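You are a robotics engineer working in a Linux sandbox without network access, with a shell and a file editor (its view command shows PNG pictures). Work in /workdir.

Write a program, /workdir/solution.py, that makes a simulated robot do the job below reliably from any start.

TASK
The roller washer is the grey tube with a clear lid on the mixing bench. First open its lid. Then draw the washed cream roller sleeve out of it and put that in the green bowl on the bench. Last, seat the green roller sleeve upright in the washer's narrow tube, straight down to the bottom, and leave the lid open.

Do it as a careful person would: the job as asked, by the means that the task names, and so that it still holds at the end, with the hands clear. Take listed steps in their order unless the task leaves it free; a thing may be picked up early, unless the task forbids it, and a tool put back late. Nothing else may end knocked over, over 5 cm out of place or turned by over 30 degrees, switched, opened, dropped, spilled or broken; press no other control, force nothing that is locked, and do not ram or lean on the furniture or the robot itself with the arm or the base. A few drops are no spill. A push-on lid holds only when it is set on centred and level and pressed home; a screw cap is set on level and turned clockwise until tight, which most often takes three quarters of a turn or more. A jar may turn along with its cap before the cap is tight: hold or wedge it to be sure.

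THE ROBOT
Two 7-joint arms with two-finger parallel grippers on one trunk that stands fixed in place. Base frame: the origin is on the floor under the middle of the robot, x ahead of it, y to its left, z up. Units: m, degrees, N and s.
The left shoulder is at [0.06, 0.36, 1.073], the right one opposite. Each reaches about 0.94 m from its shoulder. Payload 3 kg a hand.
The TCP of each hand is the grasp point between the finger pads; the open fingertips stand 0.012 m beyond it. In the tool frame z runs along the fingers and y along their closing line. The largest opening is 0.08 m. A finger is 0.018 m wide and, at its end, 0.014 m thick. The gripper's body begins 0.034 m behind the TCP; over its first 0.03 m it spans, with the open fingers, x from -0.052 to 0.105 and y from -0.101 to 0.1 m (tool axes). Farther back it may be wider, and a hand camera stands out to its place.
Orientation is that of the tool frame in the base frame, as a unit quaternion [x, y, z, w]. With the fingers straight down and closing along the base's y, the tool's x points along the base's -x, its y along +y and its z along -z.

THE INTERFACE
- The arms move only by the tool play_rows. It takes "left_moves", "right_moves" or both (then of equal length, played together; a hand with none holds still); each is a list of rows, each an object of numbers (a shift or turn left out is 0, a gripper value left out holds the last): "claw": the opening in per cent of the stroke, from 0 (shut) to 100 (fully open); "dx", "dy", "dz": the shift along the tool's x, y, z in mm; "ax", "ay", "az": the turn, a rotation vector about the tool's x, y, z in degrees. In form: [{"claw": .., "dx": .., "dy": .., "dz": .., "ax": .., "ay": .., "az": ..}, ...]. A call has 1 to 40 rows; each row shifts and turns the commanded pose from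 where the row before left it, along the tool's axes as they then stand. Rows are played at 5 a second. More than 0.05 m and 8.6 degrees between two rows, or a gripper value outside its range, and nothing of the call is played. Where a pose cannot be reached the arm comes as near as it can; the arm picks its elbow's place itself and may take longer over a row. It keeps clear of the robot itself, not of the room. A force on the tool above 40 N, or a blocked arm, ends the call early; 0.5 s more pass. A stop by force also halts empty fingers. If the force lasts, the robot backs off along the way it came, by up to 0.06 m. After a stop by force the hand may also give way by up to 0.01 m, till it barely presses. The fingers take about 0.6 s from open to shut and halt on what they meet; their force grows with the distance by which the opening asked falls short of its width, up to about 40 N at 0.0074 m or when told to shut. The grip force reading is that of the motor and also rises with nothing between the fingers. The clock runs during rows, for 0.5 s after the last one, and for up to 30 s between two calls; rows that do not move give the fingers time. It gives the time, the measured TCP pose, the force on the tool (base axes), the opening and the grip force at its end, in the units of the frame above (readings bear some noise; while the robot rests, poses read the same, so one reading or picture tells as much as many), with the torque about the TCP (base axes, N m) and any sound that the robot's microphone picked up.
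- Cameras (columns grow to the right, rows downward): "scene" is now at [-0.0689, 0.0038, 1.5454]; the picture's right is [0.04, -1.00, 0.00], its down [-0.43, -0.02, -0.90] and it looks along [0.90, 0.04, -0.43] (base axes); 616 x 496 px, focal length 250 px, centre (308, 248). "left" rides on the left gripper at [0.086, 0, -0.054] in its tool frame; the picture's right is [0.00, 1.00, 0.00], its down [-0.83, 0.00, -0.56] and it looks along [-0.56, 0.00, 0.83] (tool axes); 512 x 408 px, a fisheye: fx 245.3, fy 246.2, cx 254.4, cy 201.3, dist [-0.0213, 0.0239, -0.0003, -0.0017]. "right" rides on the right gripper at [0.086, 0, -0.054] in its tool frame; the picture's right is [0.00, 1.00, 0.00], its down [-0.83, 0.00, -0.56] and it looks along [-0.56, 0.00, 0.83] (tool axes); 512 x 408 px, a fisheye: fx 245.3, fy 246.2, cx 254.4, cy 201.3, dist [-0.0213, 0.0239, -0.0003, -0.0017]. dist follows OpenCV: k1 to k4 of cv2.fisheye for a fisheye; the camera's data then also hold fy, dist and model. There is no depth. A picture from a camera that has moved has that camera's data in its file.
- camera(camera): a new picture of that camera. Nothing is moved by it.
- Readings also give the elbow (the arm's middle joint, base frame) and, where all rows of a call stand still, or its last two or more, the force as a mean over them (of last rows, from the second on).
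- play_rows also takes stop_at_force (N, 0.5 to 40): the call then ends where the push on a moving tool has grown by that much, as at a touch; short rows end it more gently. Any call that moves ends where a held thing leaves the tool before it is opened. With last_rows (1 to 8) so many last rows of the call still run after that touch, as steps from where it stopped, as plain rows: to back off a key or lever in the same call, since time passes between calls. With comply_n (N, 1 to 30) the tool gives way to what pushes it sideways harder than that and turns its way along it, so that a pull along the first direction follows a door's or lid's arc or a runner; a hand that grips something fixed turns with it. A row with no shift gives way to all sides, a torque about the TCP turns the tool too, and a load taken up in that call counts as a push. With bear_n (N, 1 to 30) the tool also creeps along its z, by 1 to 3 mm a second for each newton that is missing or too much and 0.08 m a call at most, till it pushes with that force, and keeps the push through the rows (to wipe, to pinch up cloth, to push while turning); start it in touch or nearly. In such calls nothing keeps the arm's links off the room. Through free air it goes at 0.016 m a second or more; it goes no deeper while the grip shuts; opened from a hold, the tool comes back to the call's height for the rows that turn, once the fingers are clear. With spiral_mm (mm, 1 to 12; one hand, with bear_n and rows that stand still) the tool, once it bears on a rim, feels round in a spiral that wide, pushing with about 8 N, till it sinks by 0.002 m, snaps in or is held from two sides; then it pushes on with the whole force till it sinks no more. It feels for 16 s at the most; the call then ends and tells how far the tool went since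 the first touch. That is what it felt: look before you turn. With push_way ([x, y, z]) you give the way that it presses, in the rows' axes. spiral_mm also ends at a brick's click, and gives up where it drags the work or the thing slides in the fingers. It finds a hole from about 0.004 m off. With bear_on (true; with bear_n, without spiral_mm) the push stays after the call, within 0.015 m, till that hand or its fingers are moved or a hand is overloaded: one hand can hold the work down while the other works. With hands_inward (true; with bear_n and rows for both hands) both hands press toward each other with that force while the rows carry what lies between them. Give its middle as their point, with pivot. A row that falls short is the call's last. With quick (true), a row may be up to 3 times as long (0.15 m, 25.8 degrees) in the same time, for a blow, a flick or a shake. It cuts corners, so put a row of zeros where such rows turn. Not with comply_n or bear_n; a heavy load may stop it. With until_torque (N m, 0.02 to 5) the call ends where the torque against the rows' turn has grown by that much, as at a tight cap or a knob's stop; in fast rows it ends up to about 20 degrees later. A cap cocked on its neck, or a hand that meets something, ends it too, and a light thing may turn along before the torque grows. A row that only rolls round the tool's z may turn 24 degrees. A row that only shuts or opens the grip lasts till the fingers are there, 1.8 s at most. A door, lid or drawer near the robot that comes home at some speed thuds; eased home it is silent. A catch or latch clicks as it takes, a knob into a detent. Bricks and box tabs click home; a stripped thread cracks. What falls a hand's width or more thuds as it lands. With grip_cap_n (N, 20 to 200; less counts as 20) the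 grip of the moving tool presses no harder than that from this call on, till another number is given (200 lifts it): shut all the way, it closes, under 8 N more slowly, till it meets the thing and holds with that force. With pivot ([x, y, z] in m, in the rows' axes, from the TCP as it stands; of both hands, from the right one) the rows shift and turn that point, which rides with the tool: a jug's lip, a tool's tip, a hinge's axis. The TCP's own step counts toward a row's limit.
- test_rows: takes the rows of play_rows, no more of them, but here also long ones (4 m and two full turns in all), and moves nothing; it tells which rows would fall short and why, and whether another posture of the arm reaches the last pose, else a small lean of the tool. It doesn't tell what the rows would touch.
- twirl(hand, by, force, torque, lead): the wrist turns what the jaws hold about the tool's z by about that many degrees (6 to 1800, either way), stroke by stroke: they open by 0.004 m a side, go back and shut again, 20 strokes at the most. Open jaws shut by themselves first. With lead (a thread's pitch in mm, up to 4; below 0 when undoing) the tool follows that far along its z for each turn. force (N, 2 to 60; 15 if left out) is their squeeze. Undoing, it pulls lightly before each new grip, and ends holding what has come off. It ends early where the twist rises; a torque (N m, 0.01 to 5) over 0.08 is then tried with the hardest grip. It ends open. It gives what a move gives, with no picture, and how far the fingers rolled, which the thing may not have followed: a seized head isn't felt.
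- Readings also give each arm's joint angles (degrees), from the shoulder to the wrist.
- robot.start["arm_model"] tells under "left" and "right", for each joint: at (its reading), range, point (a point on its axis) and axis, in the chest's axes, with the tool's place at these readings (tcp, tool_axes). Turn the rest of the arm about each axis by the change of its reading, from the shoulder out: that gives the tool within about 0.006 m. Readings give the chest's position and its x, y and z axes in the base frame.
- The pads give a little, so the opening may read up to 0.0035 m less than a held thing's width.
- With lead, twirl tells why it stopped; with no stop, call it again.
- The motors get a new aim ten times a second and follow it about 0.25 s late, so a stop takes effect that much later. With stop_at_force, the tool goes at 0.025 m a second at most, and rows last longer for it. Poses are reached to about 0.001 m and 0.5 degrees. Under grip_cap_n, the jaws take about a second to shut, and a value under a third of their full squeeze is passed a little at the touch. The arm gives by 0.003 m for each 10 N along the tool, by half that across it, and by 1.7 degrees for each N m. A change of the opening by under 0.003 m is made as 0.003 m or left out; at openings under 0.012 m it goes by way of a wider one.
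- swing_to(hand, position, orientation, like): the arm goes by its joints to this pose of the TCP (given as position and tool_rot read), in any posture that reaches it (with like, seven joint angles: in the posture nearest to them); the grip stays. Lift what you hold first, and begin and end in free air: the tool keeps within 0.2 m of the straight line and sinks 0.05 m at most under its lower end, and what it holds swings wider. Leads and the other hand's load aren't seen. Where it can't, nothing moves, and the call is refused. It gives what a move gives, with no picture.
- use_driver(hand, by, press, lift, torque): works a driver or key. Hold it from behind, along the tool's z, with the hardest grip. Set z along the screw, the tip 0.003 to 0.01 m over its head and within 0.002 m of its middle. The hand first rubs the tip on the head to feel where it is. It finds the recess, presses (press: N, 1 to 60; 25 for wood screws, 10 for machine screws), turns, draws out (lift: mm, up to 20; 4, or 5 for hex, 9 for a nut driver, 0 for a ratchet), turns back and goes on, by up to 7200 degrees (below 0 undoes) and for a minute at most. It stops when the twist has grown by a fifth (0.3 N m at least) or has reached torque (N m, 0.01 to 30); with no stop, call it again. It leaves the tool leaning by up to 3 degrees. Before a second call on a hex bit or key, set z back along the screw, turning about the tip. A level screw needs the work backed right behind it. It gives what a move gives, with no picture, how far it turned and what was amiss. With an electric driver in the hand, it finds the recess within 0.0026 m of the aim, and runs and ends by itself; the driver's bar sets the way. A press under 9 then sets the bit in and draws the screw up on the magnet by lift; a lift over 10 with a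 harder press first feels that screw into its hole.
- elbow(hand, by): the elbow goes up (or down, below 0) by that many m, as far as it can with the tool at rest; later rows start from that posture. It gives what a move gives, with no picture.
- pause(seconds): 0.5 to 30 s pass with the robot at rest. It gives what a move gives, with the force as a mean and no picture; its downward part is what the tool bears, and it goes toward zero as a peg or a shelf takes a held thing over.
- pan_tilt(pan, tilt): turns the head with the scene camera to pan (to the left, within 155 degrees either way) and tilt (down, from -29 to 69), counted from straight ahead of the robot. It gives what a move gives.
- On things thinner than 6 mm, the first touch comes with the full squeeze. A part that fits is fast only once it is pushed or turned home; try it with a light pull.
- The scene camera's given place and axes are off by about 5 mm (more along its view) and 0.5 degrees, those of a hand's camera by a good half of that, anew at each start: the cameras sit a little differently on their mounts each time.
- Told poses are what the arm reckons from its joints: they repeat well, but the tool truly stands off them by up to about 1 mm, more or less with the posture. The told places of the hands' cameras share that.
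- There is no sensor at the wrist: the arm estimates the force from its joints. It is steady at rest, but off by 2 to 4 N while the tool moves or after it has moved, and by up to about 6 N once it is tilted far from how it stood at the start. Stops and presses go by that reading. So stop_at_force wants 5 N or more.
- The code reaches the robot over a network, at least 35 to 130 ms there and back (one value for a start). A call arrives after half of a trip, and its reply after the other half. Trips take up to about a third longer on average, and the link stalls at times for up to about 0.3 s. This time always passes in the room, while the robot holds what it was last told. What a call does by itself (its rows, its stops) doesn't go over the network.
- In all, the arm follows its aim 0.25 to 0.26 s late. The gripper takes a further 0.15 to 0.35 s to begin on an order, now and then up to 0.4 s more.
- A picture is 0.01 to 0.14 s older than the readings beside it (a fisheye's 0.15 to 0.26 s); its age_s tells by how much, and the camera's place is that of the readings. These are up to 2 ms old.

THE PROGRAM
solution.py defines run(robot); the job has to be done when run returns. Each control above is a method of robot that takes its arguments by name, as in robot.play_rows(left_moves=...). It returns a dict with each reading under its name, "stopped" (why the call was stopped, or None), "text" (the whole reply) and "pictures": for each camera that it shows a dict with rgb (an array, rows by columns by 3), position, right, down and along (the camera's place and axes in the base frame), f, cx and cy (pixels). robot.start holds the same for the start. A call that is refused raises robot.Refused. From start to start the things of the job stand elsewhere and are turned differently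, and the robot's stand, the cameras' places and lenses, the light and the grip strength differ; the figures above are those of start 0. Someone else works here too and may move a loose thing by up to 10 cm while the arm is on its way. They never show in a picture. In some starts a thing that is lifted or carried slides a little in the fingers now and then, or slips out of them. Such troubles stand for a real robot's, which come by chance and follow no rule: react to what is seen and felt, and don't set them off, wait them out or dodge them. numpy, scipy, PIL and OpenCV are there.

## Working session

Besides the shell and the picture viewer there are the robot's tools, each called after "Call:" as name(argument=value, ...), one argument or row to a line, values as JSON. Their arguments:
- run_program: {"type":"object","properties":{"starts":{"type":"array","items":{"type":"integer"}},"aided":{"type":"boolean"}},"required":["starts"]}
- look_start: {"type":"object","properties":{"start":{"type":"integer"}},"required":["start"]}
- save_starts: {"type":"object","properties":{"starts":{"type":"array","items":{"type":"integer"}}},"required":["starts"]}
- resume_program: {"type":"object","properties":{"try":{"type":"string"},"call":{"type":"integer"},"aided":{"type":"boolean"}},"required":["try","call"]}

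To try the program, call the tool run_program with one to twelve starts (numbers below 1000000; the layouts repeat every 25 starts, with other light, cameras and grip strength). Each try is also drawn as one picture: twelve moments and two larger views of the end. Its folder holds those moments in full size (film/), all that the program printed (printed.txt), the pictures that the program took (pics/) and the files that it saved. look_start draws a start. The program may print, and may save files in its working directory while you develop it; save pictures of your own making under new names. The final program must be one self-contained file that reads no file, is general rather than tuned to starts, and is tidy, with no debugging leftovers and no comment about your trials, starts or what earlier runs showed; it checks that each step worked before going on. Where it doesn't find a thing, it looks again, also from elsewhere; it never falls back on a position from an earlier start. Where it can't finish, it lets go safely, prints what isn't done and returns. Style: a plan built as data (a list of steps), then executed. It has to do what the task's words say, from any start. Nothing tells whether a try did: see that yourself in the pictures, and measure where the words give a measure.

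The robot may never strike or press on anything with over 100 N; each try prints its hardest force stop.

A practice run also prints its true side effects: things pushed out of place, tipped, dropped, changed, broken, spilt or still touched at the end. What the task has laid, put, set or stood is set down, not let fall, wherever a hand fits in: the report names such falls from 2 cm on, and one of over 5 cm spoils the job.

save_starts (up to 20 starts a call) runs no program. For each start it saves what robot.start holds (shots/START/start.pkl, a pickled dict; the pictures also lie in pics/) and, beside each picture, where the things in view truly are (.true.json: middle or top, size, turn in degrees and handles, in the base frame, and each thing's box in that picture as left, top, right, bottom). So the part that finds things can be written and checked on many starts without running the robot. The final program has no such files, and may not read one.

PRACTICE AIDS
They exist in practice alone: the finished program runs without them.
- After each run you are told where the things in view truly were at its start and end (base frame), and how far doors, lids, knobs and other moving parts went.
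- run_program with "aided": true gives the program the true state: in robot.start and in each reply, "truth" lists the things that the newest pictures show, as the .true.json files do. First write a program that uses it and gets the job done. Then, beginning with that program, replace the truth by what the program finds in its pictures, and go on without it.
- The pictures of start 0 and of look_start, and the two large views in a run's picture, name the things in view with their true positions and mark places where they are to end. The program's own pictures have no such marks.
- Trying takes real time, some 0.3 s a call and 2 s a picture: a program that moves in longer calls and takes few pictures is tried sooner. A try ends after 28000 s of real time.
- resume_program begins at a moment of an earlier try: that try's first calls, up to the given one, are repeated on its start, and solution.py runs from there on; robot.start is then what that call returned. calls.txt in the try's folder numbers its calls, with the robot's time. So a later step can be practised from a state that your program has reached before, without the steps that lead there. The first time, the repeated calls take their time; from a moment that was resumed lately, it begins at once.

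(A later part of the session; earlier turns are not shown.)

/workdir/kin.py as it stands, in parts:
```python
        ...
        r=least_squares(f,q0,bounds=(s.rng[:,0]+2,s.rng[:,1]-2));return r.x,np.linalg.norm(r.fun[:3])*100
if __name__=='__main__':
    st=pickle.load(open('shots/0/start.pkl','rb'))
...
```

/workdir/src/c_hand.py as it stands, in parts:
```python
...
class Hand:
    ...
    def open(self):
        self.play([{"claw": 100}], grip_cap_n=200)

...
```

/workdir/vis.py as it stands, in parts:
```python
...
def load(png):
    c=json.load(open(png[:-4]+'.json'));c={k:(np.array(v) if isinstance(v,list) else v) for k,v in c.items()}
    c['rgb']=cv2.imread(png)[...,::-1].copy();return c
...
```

View /workdir/v/a.png

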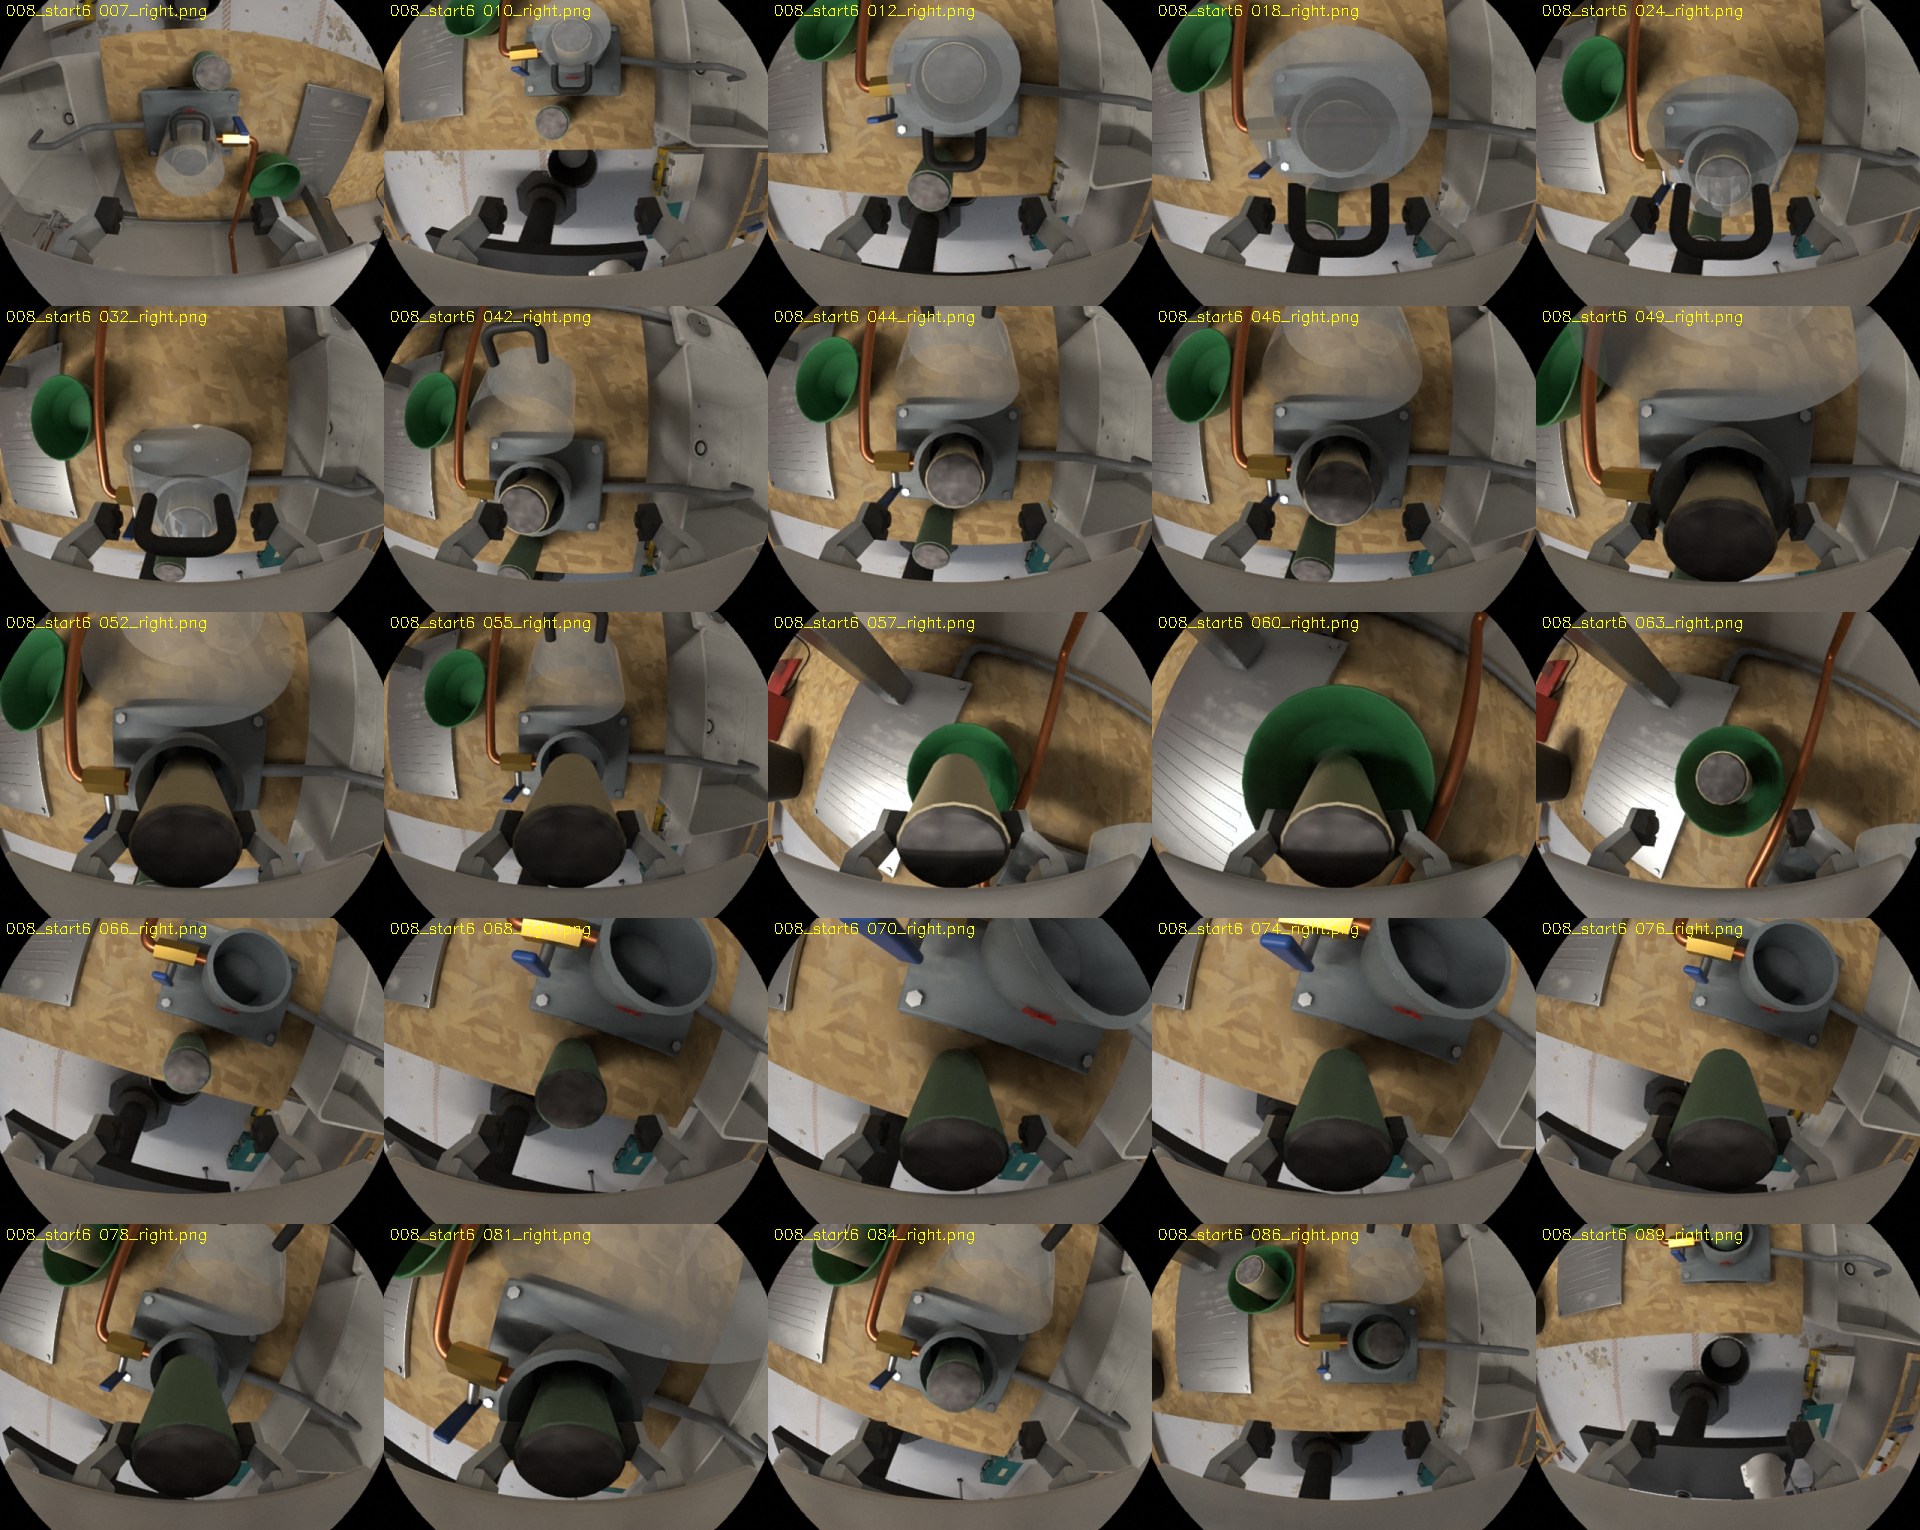

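```bash
cd /workdir && ls && ls runs && cat src/a_head.py src/dbg.py src/b_plan.py src/c_hand.py
```

```text
e1.py
e2.py
e3.py
kin.py
lib.py
mont.py
pics
runs
shots
show.py
solution.py
src
start0
t1.py
t2.py
t3.py
t4.py
tile.py
v
vis.py
003_start6
004_start0
005_start0
006_start0
006_start16
007_start10
007_start6
007_start8
008_start10
008_start6
008_start8
"""Open the roller washer, move the cream sleeve to the bowl, seat the green sleeve.

One hand does the job with its camera on the far side, where it looks down on
the work.  Things are found by fitting their known shapes to the pictures; hand
poses are chosen for reach and for clearance from everything on the bench.
Units are metres, degrees and newtons, in the robot's base frame.
"""
from collections import namedtuple
from itertools import product

import cv2
import numpy as np
from scipy.optimize import least_squares
from scipy.spatial.transform import Rotation

UP = np.array([0.0, 0.0, 1.0])

# Sizes and heights of the things.
BENCH_Z = 0.82
SLEEVE_R, SLEEVE_LEN = 0.027, 0.12
BOWL_R, BOWL_RIM_Z, BOWL_FLOOR_Z = 0.069, 0.906, 0.827
TUBE_R, TUBE_BORE, TUBE_RIM_Z, TUBE_FLOOR_Z = 0.048, 0.041, 0.938, 0.856

# The washer's own frame lies under the tube's axis, with x towards the wall.
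# Points of the lid are given from its hinge, with the lid shut.
HINGE = np.array([0.054, 0.0, TUBE_RIM_Z])
HANDLE_GRIP = np.array([-0.120, 0.0, 0.042])
RIM_PUSH = np.array([-0.070, 0.046, 0.0])
LID_OPEN, LID_OPEN_ENOUGH = 117.0, 110.0

# Fixtures as cylinders (one end, other end, radius) in the washer's frame.
FIXTURES = [
    ((0, 0, BENCH_Z), (0, 0, TUBE_RIM_Z), TUBE_R),
    ((-0.042, 0.085, 0.89), (-0.042, 0.085, 0.962), 0.009),     # valve handle
    ((0, 0.04, 0.9), (0, 0.138, 0.9), 0.014),                   # valve
    ((0, 0.13, 0.9), (0.35, 0.13, 0.9), 0.008),                 # supply pipe
    ((0.081, 0, 0.985), (0.139, 0, 0.951), 0.052),              # open lid
    ((0.152, -0.027, 1.028), (0.152, 0.027, 1.028), 0.014),     # its handle
    ((0.098, 0.24, 1.126), (0.098, 0.24, 1.205), 0.009),        # doser's stopcock
    ((0.124, 0.19, 1.19), (0.124, 0.28, 1.19), 0.014),          # its body
    ((0.088, 0.275, 1.16), (0.088, 0.52, 1.16), 0.034),         # doser, lower edge
    ((0.135, 0.275, 1.205), (0.135, 0.52, 1.205), 0.082),       # doser
]

GRIP_DEPTH = 0.018          # the pads take a sleeve this far from its end
SLEEVE_WIDTHS = (0.047, 0.059)

Pose = namedtuple("Pose", "p R")


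class Trouble(Exception):
    """A step cannot be finished."""


def unit(v):
    v = np.asarray(v, float)
    return v / np.maximum(np.linalg.norm(v, axis=-1, keepdims=True), 1e-12)


def turn(axis, degrees):
    return Rotation.from_rotvec(unit(axis) * np.radians(degrees)).as_matrix()


def level(heading):
    return np.array([np.cos(np.radians(heading)), np.sin(np.radians(heading)), 0.0])


def at_height(point, z):
    return np.array([point[0], point[1], z])


def tool_axes(tilt, heading):
    """Fingers tilted from straight down towards a heading, camera on the far side."""
    ahead, left = level(heading), level(heading + 90)
    return turn(left, -tilt) @ np.column_stack([ahead, -left, -UP])


def between(a, b, count):
    """Poses in equal steps from a (left out) to b."""
    spin = Rotation.from_matrix(a.R.T @ b.R).as_rotvec()
    shares = np.arange(1, count + 1) / count
    turns = Rotation.from_rotvec(np.outer(shares, spin)).as_matrix()
    return [Pose(a.p + s * (b.p - a.p), a.R @ t) for s, t in zip(shares, turns)]


def raised(pose, by):
    return Pose(pose.p + by * UP, pose.R)


class Washer(namedtuple("Washer", "x y yaw")):
    def place(self, points):
        """From the washer's frame to the base frame."""
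        return np.asarray(points, float) @ turn(UP, self.yaw).T + [self.x, self.y, 0.0]

    def lid(self, points, angle):
        """Where points of the lid are when it stands open by an angle."""
        return self.place(np.asarray(points, float) @ turn((0, 1, 0), angle).T + HINGE)


import pickle
DBGN=[0]
def log(what,n,options,r,side):
    extra=[l for l in r['text'].split('\n') if ':' not in l or not (l.startswith(('left','right','chest','head','time')))]
    print('   ',what,n,options,'t',r['time_s'],'p',r[side+'_position'],'F',r[side+'_ft_force'],'w',r[side+'_width'],r[side+'_grasp_force'],'J',r[side+'_joint angles'],extra or '')
def dump(label,r,**k):
    DBGN[0]+=1
    r={a:b for a,b in r.items()};r.update(k)
    pickle.dump(r,open(f'd{DBGN[0]:02d}_{label}.pkl','wb'))


import builtins
def print(*a):
    with open('log.txt','a') as f: builtins.print(*a,file=f)
    if a and str(a[0]).startswith(('TROUBLE','MOVED','SLIPPED','Not done','Done')): builtins.print(*a)


# ------------------------------------------------------------ choosing poses

def block(xs, ys, zs):
    return np.array(list(product(xs, ys, zs)), float)


def ring(centre, axis, radius, count):
    a = unit(np.cross(axis, (0.6, 0.48, 0.64)))
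    b = np.cross(unit(axis), a)
    t = np.linspace(0, 2 * np.pi, count, endpoint=False)[:, None]
    return np.asarray(centre) + radius * (a * np.cos(t) + b * np.sin(t))


# Points on the hand's skin, in the tool frame.
HAND_SKIN = np.vstack([
    block((-0.02, 0.02), np.linspace(-0.1, 0.1, 11), (-0.034,)),
    block((-0.03, 0.03), np.linspace(-0.1, 0.1, 11), (-0.06, -0.095)),
    block((-0.052,), (-0.02, 0.0, 0.02), (-0.035, -0.062)),
    block((0.079, 0.105), (-0.014, 0.014), (-0.048, -0.076)),
    block((0.045, 0.062), (0.0,), (-0.08,)),
    block((-0.009, 0.009), (-0.054, 0.054), (0.0,)),
    block((-0.01, 0.01), (-0.07, 0.07), (-0.02,)),
    *[ring((0, 0, z), UP, 0.05, 10) for z in (-0.12, -0.16, -0.21)],
    ring((-0.088, 0, -0.207), (1, 0, 0), 0.065, 10),
])


def shoulder(side):
    return np.array([0.06, 0.36 if side == "left" else -0.36, 1.073])


def bearing(side, point):
    """The heading of a point as seen from a shoulder."""
    way = np.asarray(point)[:2] - shoulder(side)[:2]
    return np.degrees(np.arctan2(way[1], way[0]))


def strain(side, poses):
    """How near each pose brings the arm, elbow up, to the end of its reach, to a
    straight wrist (where it would flip over) or to the end of the wrist's roll."""
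    p, R = np.array([q.p for q in poses]), np.array([q.R for q in poses])
    x, y, z = R[..., 0], R[..., 1], R[..., 2]
    upper, fore, offset = 0.3266, 0.3928, x
    for _ in range(10):
        line = p - 0.207 * z - 0.088 * offset - shoulder(side)
        span = np.linalg.norm(line, axis=1)
        line = unit(line)
        cosine = (fore ** 2 + span ** 2 - upper ** 2) / (2 * fore * span)
        slope = (np.arccos(np.clip(cosine, -1, 1)) + np.radians(12.1))[:, None]
        forearm = line * np.cos(slope) - unit(UP - line[:, 2:] * line) * np.sin(slope)
        along = np.sum(forearm * z, axis=1, keepdims=True)
        offset = unit(offset + 0.7 * (unit(forearm - along * z) - offset))
    bend = np.degrees(np.arccos(np.clip(along[:, 0], -1, 1)))
    roll = np.degrees(np.arctan2(np.sum(offset * y, axis=1), np.sum(offset * x, axis=1)))
    roll *= 1 if side == "right" else -1
    excess = np.array([(span - 0.685) / 0.012, (20 - bend) / 5,
                       (roll - 10) / 6, (-roll - 50) / 15])
    return np.sum(np.maximum(excess, 0) ** 2, axis=0)


def gap_to(cylinder, points):
    """Each point's distance from a cylinder, negative inside."""
    a, b, radius = cylinder
    rel = points - (a + b) / 2
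    along = rel @ unit(b - a)
    outward = np.sqrt(np.maximum(np.sum(rel * rel, axis=-1) - along ** 2, 0)) - radius
    endward = np.abs(along) - np.linalg.norm(b - a) / 2
    return (np.hypot(np.maximum(outward, 0), np.maximum(endward, 0))
            + np.minimum(np.maximum(outward, endward), 0))


def skin_at(poses, skin=HAND_SKIN):
    return np.array([skin @ q.R.T + q.p for q in poses])


def crowding(points, cylinders, room=0.022):
    """A cost that grows as the points come nearer to the cylinders than the room."""
    return sum((max(room - gap_to(c, points).min(), 0) / 0.006) ** 2 for c in cylinders)


def path_cost(side, poses, cylinders):
    return strain(side, poses).max() + crowding(skin_at(poses), cylinders)


# -------------------------------------------------------------------- moving

class Slipped(Trouble):
    """What the fingers held has left them."""


class Hand:
    def __init__(self, robot, side):
        self.robot, self.side = robot, side
        self.inward = 1 if side == "right" else -1
        self.reply = robot.start

    def read(self, name):
        return self.reply[f"{self.side}_{name}"]

    @property
    def pose(self):
        return Pose(np.array(self.read("position")),
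                    Rotation.from_quat(self.read("tool_rot")).as_matrix())

    def play(self, rows, **options):
        """Play rows; tell why they were stopped, or None."""
        for first in range(0, len(rows), 40):
            moves = {f"{self.side}_moves": rows[first:first + 40]}
            self.reply = self.robot.play_rows(**moves, **options)
            log('play', len(rows), options, self.reply, self.side)
            if self.reply["stopped"]:
                return self.reply["stopped"]
        return None

    def rows_through(self, poses, step):
        rows, now = [], self.pose
        for goal in poses:
            angle = np.degrees(Rotation.from_matrix(now.R.T @ goal.R).magnitude())
            count = max(np.linalg.norm(goal.p - now.p) / step, angle / (200 * step), 1)
            for pose in between(now, goal, int(np.ceil(count))):
                shift = 1000 * now.R.T @ (pose.p - now.p)
                spin = Rotation.from_matrix(now.R.T @ pose.R).as_rotvec(degrees=True)
                rows.append(dict(zip(("dx", "dy", "dz", "ax", "ay", "az"),
                                     map(float, (*shift, *spin)))))
                now = pose
        return rows

    def feel(self, *poses, step=0.01, touch=None):
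        """Move through poses until something is met; tell whether it was."""
        options = {"stop_at_force": touch} if touch else {}
        stopped = self.play(self.rows_through(poses, step), **options)
        if stopped and "left the tool" in stopped:
            raise Slipped("the fingers lost their hold")
        return bool(stopped)

    def move(self, *poses, step=0.03):
        """Move through free air, and check the arrival."""
        for _ in range(2):
            if self.feel(*poses, step=step):
                raise Trouble(f"the {self.side} arm was stopped: {self.reply['stopped']}")
            poses = poses[-1:]
            miss = np.linalg.norm(self.pose.p - poses[0].p)
            if miss < 0.0025:
                return
        if miss > 0.008:
            raise Trouble(f"the {self.side} arm fell {miss:.3f} m short of a pose")

    def swing(self, pose):
        """Go to a pose by the joints, into the elbow-up posture."""
        self.reply = self.robot.swing_to(
            hand=self.side, position=pose.p.tolist(),
            orientation=Rotation.from_matrix(pose.R).as_quat().tolist(),
            like=[12, 0, 0, 120, -5, 40, -165])
        if self.reply["stopped"]:
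            raise Trouble(f"the {self.side} arm was stopped: {self.reply['stopped']}")

    def shut(self, force=200):
        self.play([{"claw": 0}], grip_cap_n=force)

    def open(self):
        self.play([{"claw": 100}], grip_cap_n=200)

    def holds(self):
        return SLEEVE_WIDTHS[0] < self.read("width") < SLEEVE_WIDTHS[1]
```

```bash
cd /workdir && cat src/d_truth.py src/e_job0.py; cat vis.py tile.py
```

```text
Sleeve = namedtuple("Sleeve", "centre axis")


class Eyes:
    def __init__(self, robot):
        self.robot = robot
        self.T = {}
        self.note(robot.start)

    def note(self, r):
        for t in r.get('truth') or []:
            if t['name'] == 'used roller sleeve':
                c = np.array(t['centre'])
                if 'cream' not in self.T or 'green' not in self.T:
                    k = 'cream' if c[2] > .9 else 'green'
                else:
                    k = min(('cream', 'green'), key=lambda k: np.linalg.norm((c - self.T[k]['centre']) * [1, 1, .5]) - (.06 if k == self.held else 0))
                self.T[k] = t
            else:
                self.T[t['name']] = t
    held = None

    def look(self, hand, label, camera=None):
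        r = self.robot.camera(camera=camera or hand.side)
        self.note(r)
        dump(label, r, T=dict(self.T), side=hand.side, reading={k: v for k, v in hand.reply.items() if k != "pictures"})
        return r

    def washer(self):
        h = self.T['roller washer lid']['pivot']
        return Washer(h[0] - .054, h[1], 0.)

    def bowl(self):
        return at_height(self.T['plaster bowl']['centre'], 0)

    def sleeve(self, k):
        return Sleeve(np.array(self.T[k]['centre']), UP)

    def lid(self):
        return self.T['roller washer lid']['now']


def cheapest(options, cost):
    costs = [cost(o) for o in options]
    return options[int(np.argmin(costs))], min(costs)


def ends(sleeve):
    half = sleeve.axis * SLEEVE_LEN / 2
    return sleeve.centre - half, sleeve.centre + half


def holding(held, foot, heading, forward=0.0, sideways=0.0):
    """The tool pose that brings a held sleeve's lowest edge to a point's height, its
    foot over that point, with its top leaning back and to the right as told."""
    left = unit(np.array([0, -1.0, 0]) + held.axis[1] * held.axis)
    own = np.column_stack([np.cross(left, held.axis), left, held.axis])
    lean = turn(level(heading), sideways) @ turn(level(heading + 90), -forward)
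    R = lean @ turn(UP, heading) @ own.T
    edge = SLEEVE_R * np.sqrt(max(1 - lean[2, 2] ** 2, 0))
    return Pose(foot + edge * UP - R @ ends(held)[0], R)


class Job:
    def __init__(self, robot):
        self.robot = robot
        self.eyes = Eyes(robot)
        self.hands = {side: Hand(robot, side) for side in ("left", "right")}
        self.sleeves = {}

    def obstacles(self, but=None, bowl=True):
        found = [(self.washer.place(a), self.washer.place(b), r) for a, b, r in FIXTURES]
        if bowl:
            found.append((at_height(self.bowl, BENCH_Z), at_height(self.bowl, BOWL_RIM_Z), BOWL_R))
        return found + [(*ends(s), SLEEVE_R) for name, s in self.sleeves.items() if name != but]

    def headings(self, point):
        straight = bearing(self.hand.side, point)
        return [(straight + off * self.hand.inward, abs(off) / 60) for off in (0, -10, 8, -20, 16, -32)]

    def survey(self):
        for hand in self.hands.values():
            hand.move(Pose(np.array([0.42, -0.42 * hand.inward, 1.27]), hand.pose.R), step=0.045)
        self.robot.pan_tilt(pan=0, tilt=40)
        self.eyes.look(hand, 'scene', 'scene')
        self.washer, self.bowl = self.eyes.washer(), self.eyes.bowl()
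        self.sleeves = {k: self.eyes.sleeve(k) for k in ('cream', 'green')}
        self.hand = self.hands['left' if self.washer.y > 0.02 else 'right']

    def measure_washer(self):
        hand, w = self.hand, self.washer
        hand.reply = self.robot.pause(seconds=0.5)
        hand.move(Pose(w.place((-0.09, 0, 1.14)), tool_axes(0, w.yaw + 180)), step=0.04)
        self.eyes.look(hand, 'w1')
        hand.swing(Pose(w.place((-0.16, 0, 1.14)), tool_axes(20, w.yaw)))
        self.eyes.look(hand, 'w2')
        hand.move(Pose(w.place((-0.09, 0, 1.05)), tool_axes(20, w.yaw)))
        self.eyes.look(hand, 'w3')

    def open_lid(self):
        hand, w = self.hand, self.washer
        angle = 0.0
        for _ in range(6):
            if angle > 70:
                break
            angles = np.linspace(angle, min(angle + 25, 76), 7)
            arcs = [[Pose(w.lid(HANDLE_GRIP, a), tool_axes(tilt, w.yaw)) for a in angles] for tilt in range(20, 50, 4)]
            arc, c = cheapest(arcs, lambda arc: strain(hand.side, arc).max())
            print('stroke', angle, c)
            hand.move(arc[0], step=0.015)
            hand.shut(20)
            hand.feel(*arc[1:])
            hand.open()
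            self.eyes.look(hand, 'lid')
            angle = self.eyes.lid()
        hand.move(Pose(hand.pose.p - 0.065 * level(w.yaw) + 0.02 * UP, hand.pose.R))
        spot = RIM_PUSH * (1, -hand.inward, 1)
        angles = np.linspace(angle - 8, LID_OPEN, 10)
        heading = bearing(hand.side, w.lid(spot, 90)) - 5 * hand.inward
        arcs = [[Pose(w.lid(spot, a) - R @ (0.009, 0, 0.012), R) for a in angles] for R in (tool_axes(t, heading) for t in range(32, 54, 4))]
        arc, c = cheapest(arcs, lambda arc: strain(hand.side, arc).max())
        print('push', angle, c)
        hand.move(Pose(arc[0].p - 0.02 * level(heading) + 0.03 * UP, arc[0].R))
        hand.shut()
        hand.move(arc[0], step=0.015)
        hand.feel(*arc[1:], touch=12)
        hand.move(Pose(hand.pose.p - 0.05 * level(heading) + 0.05 * UP, hand.pose.R))
        hand.open()
        self.eyes.look(hand, 'lidopen')
        print('lid', self.eyes.lid())

    def goal(self, name):
        if name == "cream":
            return at_height(self.bowl, BOWL_FLOOR_Z), BOWL_RIM_Z
        return self.washer.place((0, 0, TUBE_FLOOR_Z)), TUBE_RIM_Z

    def plan_descent(self, name, held):
        """The hand's poses over the goal and down in it, and their cost."""
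        floor, rim = self.goal(name)
        side, around = self.hand.side, self.obstacles(but=name)
        if name == "cream":
            low_leans = [(0, 0), (-8, 0), (8, 0), (15, 0), (0, 10), (0, -10), (11, 11)]
            high_leans = list(product((-8, 0, 10, 20, 30), (0, 10, 20, 30)))
        else:
            low_leans = high_leans = [(0, 0)]
        best = None
        for heading, dislike in self.headings(floor):
            downs = [(holding(held, floor, heading, *lean), np.hypot(*lean) / 10) for lean in low_leans]
            (down, extra), _ = cheapest(downs, lambda o: path_cost(side, [o[0]], around) + o[1])
            for lean in high_leans:
                over = holding(held, at_height(floor, rim + 0.016), heading, *lean)
                cost = path_cost(side, [over] + between(over, down, 4), around) + dislike + extra + np.hypot(*lean) / 30
                if best is None or cost < best[0]:
                    best = cost, over, down
        return best

    def plan_transit(self, name, held, start, over):
        around = self.obstacles(but=name)
        foot = ends(held)[0]
        skin = np.vstack([ring(foot + held.axis * h, held.axis, SLEEVE_R, 12) for h in (0, 0.03, 0.06)])

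        def lifted(pose, z):
            return raised(pose, max(z - skin_at([pose], skin)[..., 2].min(), 0))

        def cost(route):
            poses = [q for a, b in zip(route, route[1:] + [over]) for q in [a] + between(a, b, 7)]
            return (path_cost(self.hand.side, poses, around) + crowding(skin_at(poses, skin), around, 0.016)
                    + 10 * sum(q.p[2] for q in route))

        stations = between(start, over, 4)[1:]
        routes = [[lifted(start, a), lifted(s, b)] for a, b, s in product((0.925, 0.956, 0.98), (0.925, 0.956, 0.98), stations)]
        return cheapest(routes, cost)

    def plan_grip(self, name):
        sleeve, side = self.sleeves[name], self.hand.side
        point = ends(sleeve)[1] - GRIP_DEPTH * sleeve.axis
        around = self.obstacles(but=name)
        options = []
        for tilt in (8, 15, 22, 30):
            axis = tool_axes(tilt, 0).T @ UP
            held = Sleeve(axis * (GRIP_DEPTH - SLEEVE_LEN / 2), axis)
            later = self.plan_descent(name, held)[0]
            for heading, dislike in self.headings(point):
                grip = Pose(point, tool_axes(tilt, heading))
                cost = path_cost(side, [raised(grip, h) for h in (0, 0.03, 0.07, 0.11)], around)
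                options.append((cost + dislike + later + abs(tilt - 15) / 100, grip, held, tilt, heading - bearing(side, point), cost, later))
        best = min(options, key=lambda o: o[0])
        print('grip plan', name, np.round(best[3:], 1))
        return best[1:3]

    def transfer(self, name):
        hand = self.hand
        for _ in range(4):
            seen = self.sleeves[name]
            grip, held = self.plan_grip(name)
            over = raised(grip, 0.06)
            top = max(over.p[2], 1.05)
            hand.move(Pose(at_height(hand.pose.p, max(top, hand.pose.p[2])), hand.pose.R), Pose(at_height(over.p, top), over.R))
            self.eyes.look(hand, name + 'high')
            hand.move(over)
            self.eyes.look(hand, name + 'over')
            self.sleeves[name] = self.eyes.sleeve(name)
            self.bowl = self.eyes.bowl()
            if np.linalg.norm(self.sleeves[name].centre - seen.centre) < 0.004:
                break
            print('MOVED', name)
        hand.feel(grip, touch=8)
        self.eyes.look(hand, name + 'at')
        hand.shut()
        self.eyes.held = name

        def inhand(label):
            self.eyes.look(hand, name + label)
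            t = self.eyes.T[name]
            print('INHAND', label, np.round(1000 * (hand.pose.R.T @ (t['centre'] - hand.pose.p) - held.centre), 1), t['tilt'], t['centre'])
        try:
            hand.move(raised(grip, 0.03), step=0.015)
            inhand('lift')
            for i in range(4):
                seen = self.bowl
                cost, over, down = self.plan_descent(name, held)
                route, c2 = self.plan_transit(name, held, hand.pose, over)
                print('carry', cost, c2)
                hand.move(route[0], step=0.02)
                inhand('up')
                hand.move(route[1], over, step=0.02)
                inhand('hover')
                self.bowl = self.eyes.bowl()
                if name == 'green' or np.linalg.norm(self.bowl - seen) < 0.004:
                    break
                print('MOVED bowl')
            hand.feel(down, raised(down, -0.008), touch=6)
            print('touch', np.round(1000 * (hand.pose.p - down.p), 1))
            inhand('down')
        except Slipped:
            print('SLIPPED')
            inhand('slip')
            hand.open()
            self.robot.pause(seconds=2)
            inhand('slip2')
            hand.move(Pose(at_height(hand.pose.p, 1.12) - [.05, 0, 0], hand.pose.R))
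            inhand('slip3')
            raise
        hand.open()
        self.sleeves[name] = Sleeve(self.goal(name)[0] + UP * SLEEVE_LEN / 2, UP)
        hand.move(over)
        self.eyes.look(hand, name + 'done')
        self.eyes.held = None
        print('result', self.eyes.T[name])

    def finish(self):
        self.hand.move(Pose(self.washer.place((-0.06, 0.06, 1.12)), tool_axes(25, self.washer.yaw)))
        self.eyes.look(self.hand, 'final')
        self.hand.move(Pose(self.washer.place((-0.22, 0, 1.18)), tool_axes(15, self.washer.yaw)))
        self.eyes.look(self.hand, 'final2')
        self.eyes.look(self.hand, 'finalscene', 'scene')


def run(robot):
    job = Job(robot)
    try:
        job.survey(); job.measure_washer(); job.open_lid(); job.transfer('cream'); job.transfer('green'); job.finish()
    except Trouble as e:
        print('TROUBLE', e)
import numpy as np,cv2,pickle,json
def load(png):
    c=json.load(open(png[:-4]+'.json'));c={k:(np.array(v) if isinstance(v,list) else v) for k,v in c.items()}
    c['rgb']=cv2.imread(png)[...,::-1].copy();return c
def project(c,P):
    d=np.asarray(P,float)-c['position'];x,y,z=d@c['right'],d@c['down'],d@c['along']
    if c.get('model')=='fisheye':
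        r=np.hypot(x,y)+1e-12;th=np.arctan2(r,z);k=c['dist'];t2=th*th
        s=th*(1+t2*(k[0]+t2*(k[1]+t2*(k[2]+t2*k[3]))))/r
    else: s=1/z
    return np.stack([c['cx']+c['f']*x*s,c['cy']+c.get('fy',c['f'])*y*s],-1)
def ray(c,uv):
    uv=np.asarray(uv,float);x=(uv[...,0]-c['cx'])/c['f'];y=(uv[...,1]-c['cy'])/c.get('fy',c['f'])
    if c.get('model')=='fisheye':
        r=np.hypot(x,y)+1e-12;th=r.copy();k=c['dist']
        for _ in range(8):
            t2=th*th;th=r/(1+t2*(k[0]+t2*(k[1]+t2*(k[2]+t2*k[3]))))
        x,y,z=x/r*np.sin(th),y/r*np.sin(th),np.cos(th)
    else: z=np.ones_like(x)
    d=x[...,None]*c['right']+y[...,None]*c['down']+z[...,None]*c['along']
    return d/np.linalg.norm(d,axis=-1,keepdims=True)
def tri(obs):
    A=np.zeros((3,3));b=np.zeros(3)
    for c,uv in obs:
        d=ray(c,uv);M=np.eye(3)-np.outer(d,d);A+=M;b+=M@c['position']
    p=np.linalg.solve(A,b)
    return p,[round(float(np.linalg.norm(project(c,p)-uv)),1) for c,uv in obs]
def circle(c,r,n=60):
    a=np.linspace(0,2*np.pi,n);return np.array(c)+r*np.stack([np.cos(a),np.sin(a),0*a],-1)
def draw(im,c,P,k,col=(255,0,0)):
    uv=(project(c,P)+.5)*k-.5
    cv2.polylines(im,[np.round(uv*8).astype(np.int32)],False,col,1,cv2.LINE_AA,3)
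import sys,cv2,numpy as np
out=sys.argv[1];k=float(sys.argv[2]);n=int(sys.argv[3]);fs=sys.argv[4:]
ims=[]
for f in fs:
    im=cv2.imread(f);im=cv2.resize(im,(int(512*k),int(408*k)),interpolation=cv2.INTER_CUBIC if k>1 else cv2.INTER_AREA)
    cv2.putText(im,f.split('/')[-1] if 'runs' not in f else f.split('/')[1]+' '+f.split('/')[-1],(5,15),0,.5,(0,255,255),1);ims.append(im)
while len(ims)%n: ims.append(ims[0]*0)
cv2.imwrite(out,np.vstack([np.hstack(ims[i:i+n]) for i in range(0,len(ims),n)]))
```

```bash
cd /workdir && ls runs/008_start6 runs/008_start6/pics runs/008_start10; cat runs/008_start10/log.txt | cut -c1-260 | tail -30; cat mont.py show.py
```

```text
runs/008_start10:
calls.txt
d01_scene.pkl
d02_w1.pkl
d03_w2.pkl
d04_w3.pkl
d05_lid.pkl
d06_lid.pkl
d07_lid.pkl
d08_lidopen.pkl
d09_creamhigh.pkl
d10_creamover.pkl
d11_creamat.pkl
d12_creamlift.pkl
d13_creamslip.pkl
d14_creamslip2.pkl
d15_creamslip3.pkl
film
film.png
log.txt
pics
printed.txt
solution.py

runs/008_start6:
calls.txt
d01_scene.pkl
d02_w1.pkl
d03_w2.pkl
d04_w3.pkl
d05_lid.pkl
d06_lid.pkl
d07_lid.pkl
d08_lidopen.pkl
d09_creamhigh.pkl
d10_creamover.pkl
d11_creamat.pkl
d12_creamlift.pkl
d13_creamup.pkl
d14_creamhover.pkl
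d15_creamdown.pkl
d16_creamdone.pkl
d17_greenhigh.pkl
d18_greenover.pkl
d19_greenat.pkl
d20_greenlift.pkl
d21_greenup.pkl
d22_greenhover.pkl
d23_greendown.pkl
d24_greendone.pkl
d25_final.pkl
d26_final2.pkl
d27_finalscene.pkl
film
film.png
log.txt
pics
printed.txt
solution.py

runs/008_start6/pics:
000_left.json
000_left.png
000_right.json
000_right.png
000_scene.json
000_scene.png
004_scene.json
004_scene.png
007_right.json
007_right.png
010_right.json
010_right.png
012_right.json
012_right.png
018_right.json
018_right.png
024_right.json
024_right.png
032_right.json
032_right.png
042_right.json
042_right.png
044_right.json
044_right.png
046_right.json
046_right.png
049_right.json
049_right.png
052_right.json
052_right.png
055_right.json
055_right.png
057_right.json
057_right.png
060_right.json
060_right.png
063_right.json
063_right.png
066_right.json
066_right.png
068_right.json
068_right.png
070_right.json
070_right.png
074_right.json
074_right.png
076_right.json
076_right.png
078_right.json
078_right.png
081_right.json
081_right.png
084_right.json
084_right.png
086_right.json
086_right.png
089_right.json
089_right.png
090_scene.json
090_scene.png
    play 1 {} t 30.1 p [0.7944, -0.1594, 1.0578] F [-0.2, 1.6, -0.1] w 0.08 0.0 J [6.6, 29.6, 11.9, 85.5, -15.6, 46.6, -154.9] 
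    play 1 {'grip_cap_n': 20} t 31.9 p [0.7946, -0.1609, 1.0577] F [-0.3, -1.9, 0.0] w 0.0531 19.6 J [6.5, 29.6, 11.9, 85.4, -15.6, 46.7, -155.1] 
    play 6 {} t 33.7 p [0.8451, -0.1609, 1.0612] F [-3.3, -3.0, -4.3] w 0.0531 19.7 J [7.4, 41.3, 11.9, 65.6, -15.4, 55.7, -158.8] 
    play 1 {'grip_cap_n': 200} t 35.4 p [0.8451, -0.1608, 1.0611] F [-1.3, 2.2, -0.9] w 0.08 0.1 J [7.4, 41.3, 11.9, 65.6, -15.4, 55.6, -158.8] 
    play 3 {} t 36.9 p [0.7808, -0.1587, 1.0847] F [1.2, 0.7, 0.0] w 0.08 0.1 J [5.9, 26.3, 13.1, 86.6, -15.2, 49.3, -155.3] 
    play 1 {} t 37.7 p [0.7798, -0.1605, 1.0814] F [1.1, 0.8, 0.5] w 0.08 0.1 J [5.5, 26.4, 13.4, 86.8, -14.8, 49.5, -156.2] 
push 77.9 0.01612287673890918
    play 3 {} t 38.9 p [0.7765, -0.2095, 1.039] F [2.3, 2.4, 0.1] w 0.08 0.1 J [-0.2, 22.2, 12.6, 105.3, -17.9, 21.7, -161.6] 
    play 1 {'grip_cap_n': 200} t 40.5 p [0.7766, -0.2096, 1.0386] F [1.9, 2.5, 0.2] w 0.0 19.9 J [-0.1, 22.3, 12.6, 105.3, -17.9, 21.8, -161.5] 
    play 3 {} t 41.8 p [0.7955, -0.2072, 1.0091] F [-0.2, 2.3, -0.6] w 0.0 20.2 J [1.2, 27.7, 11.0, 101.3, -19.9, 20.6, -159.7] 
    play 9 {'stop_at_force': 12} t 44.7 p [0.8524, -0.208, 1.006] F [0.5, 0.9, 0.8] w 0.0 19.6 J [1.1, 37.8, 11.9, 85.4, -19.1, 26.5, -162.7] 
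    play 3 {} t 46.1 p [0.8016, -0.2135, 1.0557] F [-0.2, 1.6, -1.6] w 0.0 19.5 J [-1.5, 25.2, 14.1, 98.3, -17.8, 26.1, -162.6] 
    play 1 {'grip_cap_n': 200} t 47.5 p [0.8017, -0.2134, 1.0553] F [0.7, 1.3, -1.0] w 0.0796 0.1 J [-1.4, 25.1, 14.0, 98.6, -18.1, 25.6, -162.3] 
lid 117.8
grip plan cream [ 22.  -20.    0.5   6.1]
    play 4 {} t 50.3 p [0.7799, -0.1609, 1.0502] F [0.1, 1.1, 1.3] w 0.0796 0.1 J [6.8, 27.0, 11.7, 91.0, -19.3, 43.5, -147.2] 
    play 2 {} t 51.5 p [0.78, -0.1591, 1.0178] F [0.2, 1.4, -0.9] w 0.0796 0.1 J [7.1, 29.0, 11.2, 92.7, -20.6, 39.8, -145.9] 
    play 6 {'stop_at_force': 8} t 54.6 p [0.7801, -0.1595, 0.959] F [0.2, 0.8, 2.3] w 0.0796 0.0 J [9.2, 33.1, 8.1, 94.8, -21.7, 33.3, -144.1] 
    play 1 {'grip_cap_n': 200} t 56.5 p [0.78, -0.1594, 0.9589] F [0.2, 1.0, 1.4] w 0.0534 25.3 J [9.1, 33.1, 8.3, 94.9, -21.7, 33.2, -144.4] 
    play 2 {} t 57.5 p [0.7804, -0.16, 0.9881] F [-1.1, -1.3, -1.1] w 0.0534 25.1 J [8.3, 30.8, 9.3, 94.1, -20.3, 36.1, -145.3] 
INHAND lift [-0.8 -0.7  0.9] 0 [0.78, -0.159, 0.945]
carry 6.1430151634395775 22.12810043279944
    play 4 {} t 59.2 p [0.78, -0.1606, 1.0469] F [0.0, 2.0, -1.9] w 0.0435 0.0 J [7.3, 27.0, 11.0, 91.5, -18.4, 42.4, -147.6] ['stopped in row 4 (right hand): the held thing left the tool; the commanded pose is now the measured one']
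SLIPPED
INHAND slip [-32.2  -8.   82.9] 0 [0.782, -0.152, 0.916]
    play 1 {'grip_cap_n': 200} t 60.7 p [0.7798, -0.1605, 1.0468] F [0.1, 2.5, -1.6] w 0.0798 0.0 J [7.3, 27.0, 11.0, 91.5, -18.4, 42.4, -147.6] 
INHAND slip2 [-31.9  -7.9  82.9] 0 [0.782, -0.152, 0.916]
    play 3 {} t 64.9 p [0.7297, -0.161, 1.1203] F [0.6, 1.6, -1.4] w 0.0798 0.1 J [6.1, 14.8, 13.1, 98.6, -15.5, 47.3, -148.5] 
INHAND slip3 [-13.2 -11.6 169.8] 0 [0.782, -0.152, 0.916]
TROUBLE the fingers lost their hold
import pickle,numpy as np,cv2,json
def crop(s,c,k=3,w=170,h=130):
    st=pickle.load(open(f'shots/{s}/start.pkl','rb'))
    im=st['pictures'][c]['rgb']
    d=json.load(open(f'shots/{s}/pics/000_{c}.true.json'))
    b=[t['box'] for t in d['things'] if t['name']=='roller washer lid' and 'box' in t]
    if not b: return np.zeros((h*k,w*k,3),np.uint8)
    b=b[0];cx,cy=(b[0]+b[2])//2,(b[1]+b[3])//2
    p=np.pad(im,((200,200),(200,200),(0,0)))
    o=cv2.resize(p[cy+200-h//2:cy+200+h//2,cx+200-w//2:cx+200+w//2],None,fx=k,fy=k,interpolation=cv2.INTER_CUBIC)
    cv2.putText(o,f'{s}{c}',(5,20),0,.7,(255,255,0),2)
    return o
rows=[np.hstack([crop(s,c) for c in['scene','right','left']]) for s in [0,8,12]]
cv2.imwrite('v/m.png',np.vstack(rows)[...,::-1])
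ims=[pickle.load(open(f'shots/{s}/start.pkl','rb'))['pictures']['scene']['rgb'] for s in [1,6,8,16,22,23]]
cv2.imwrite('v/m2.png',np.vstack([np.hstack(ims[:3]),np.hstack(ims[3:])])[...,::-1])
import json,glob,pickle,sys
for s in range(25):
    T={}
    for c in ['scene','right','left']:
        try: d=json.load(open(f'shots/{s}/pics/000_{c}.true.json'))
        except: continue
        for t in d['things']: T[(t['name'],tuple(t['centre']))]=t
    st=pickle.load(open(f'shots/{s}/start.pkl','rb'))
    print('---',s,st['left_position'],st['right_position'],st['head pan, tilt'],st['chest position'])
    for t in T.values():
        if 'stopcock' in t['name']: continue
        print('  ',t['name'],t['centre'],{k:v for k,v in t.items() if k in('handles','axis','pivot','size','foot_top_z','now','shut_open')})
```

View /workdir/start0/pics/000_scene.png

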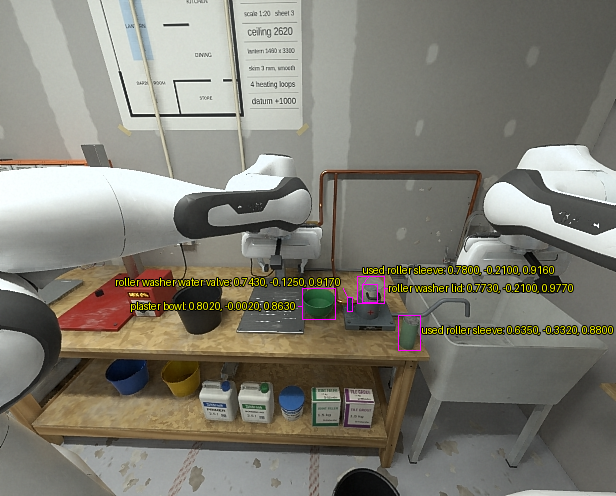

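```bash
cd /workdir && cat > dmp.py <<'E'
import pickle,glob,numpy as np,cv2,sys
def get(f):
    r=pickle.load(open(f,'rb'));c=list(r['pictures'].values())[0]
    c={k:(np.array(v) if isinstance(v,list) else v) for k,v in c.items()}
    return c,r
def sheet(ims,out,n):
    ims=list(ims)
    h=max(i.shape[0] for i in ims);w=max(i.shape[1] for i in ims)
    ims=[np.pad(i,((0,h-i.shape[0]),(0,w-i.shape[1]),(0,0))) for i in ims]
    while len(ims)%n: ims.append(ims[0]*0)
    cv2.imwrite(out,np.vstack([np.hstack(ims[i:i+n]) for i in range(0,len(ims),n)])[...,::-1])
def lab(im,t):
    im=np.ascontiguousarray(im);cv2.putText(im,t,(4,14),0,.45,(255,255,0),1,cv2.LINE_AA);return im
if __name__=='__main__':
    out,k,n=sys.argv[1],float(sys.argv[2]),int(sys.argv[3])
    sheet([lab(cv2.resize(get(f)[0]['rgb'],None,fx=k,fy=k,interpolation=cv2.INTER_CUBIC if k>1 else cv2.INTER_AREA),f[5:-4]) for f in sys.argv[4:]],out,n)
E
python dmp.py v/a.png 1.5 2 runs/008_start10/d01* runs/008_start10/d02* runs/008_start10/d04* runs/008_start10/d09*
```

```text
(no output)
```

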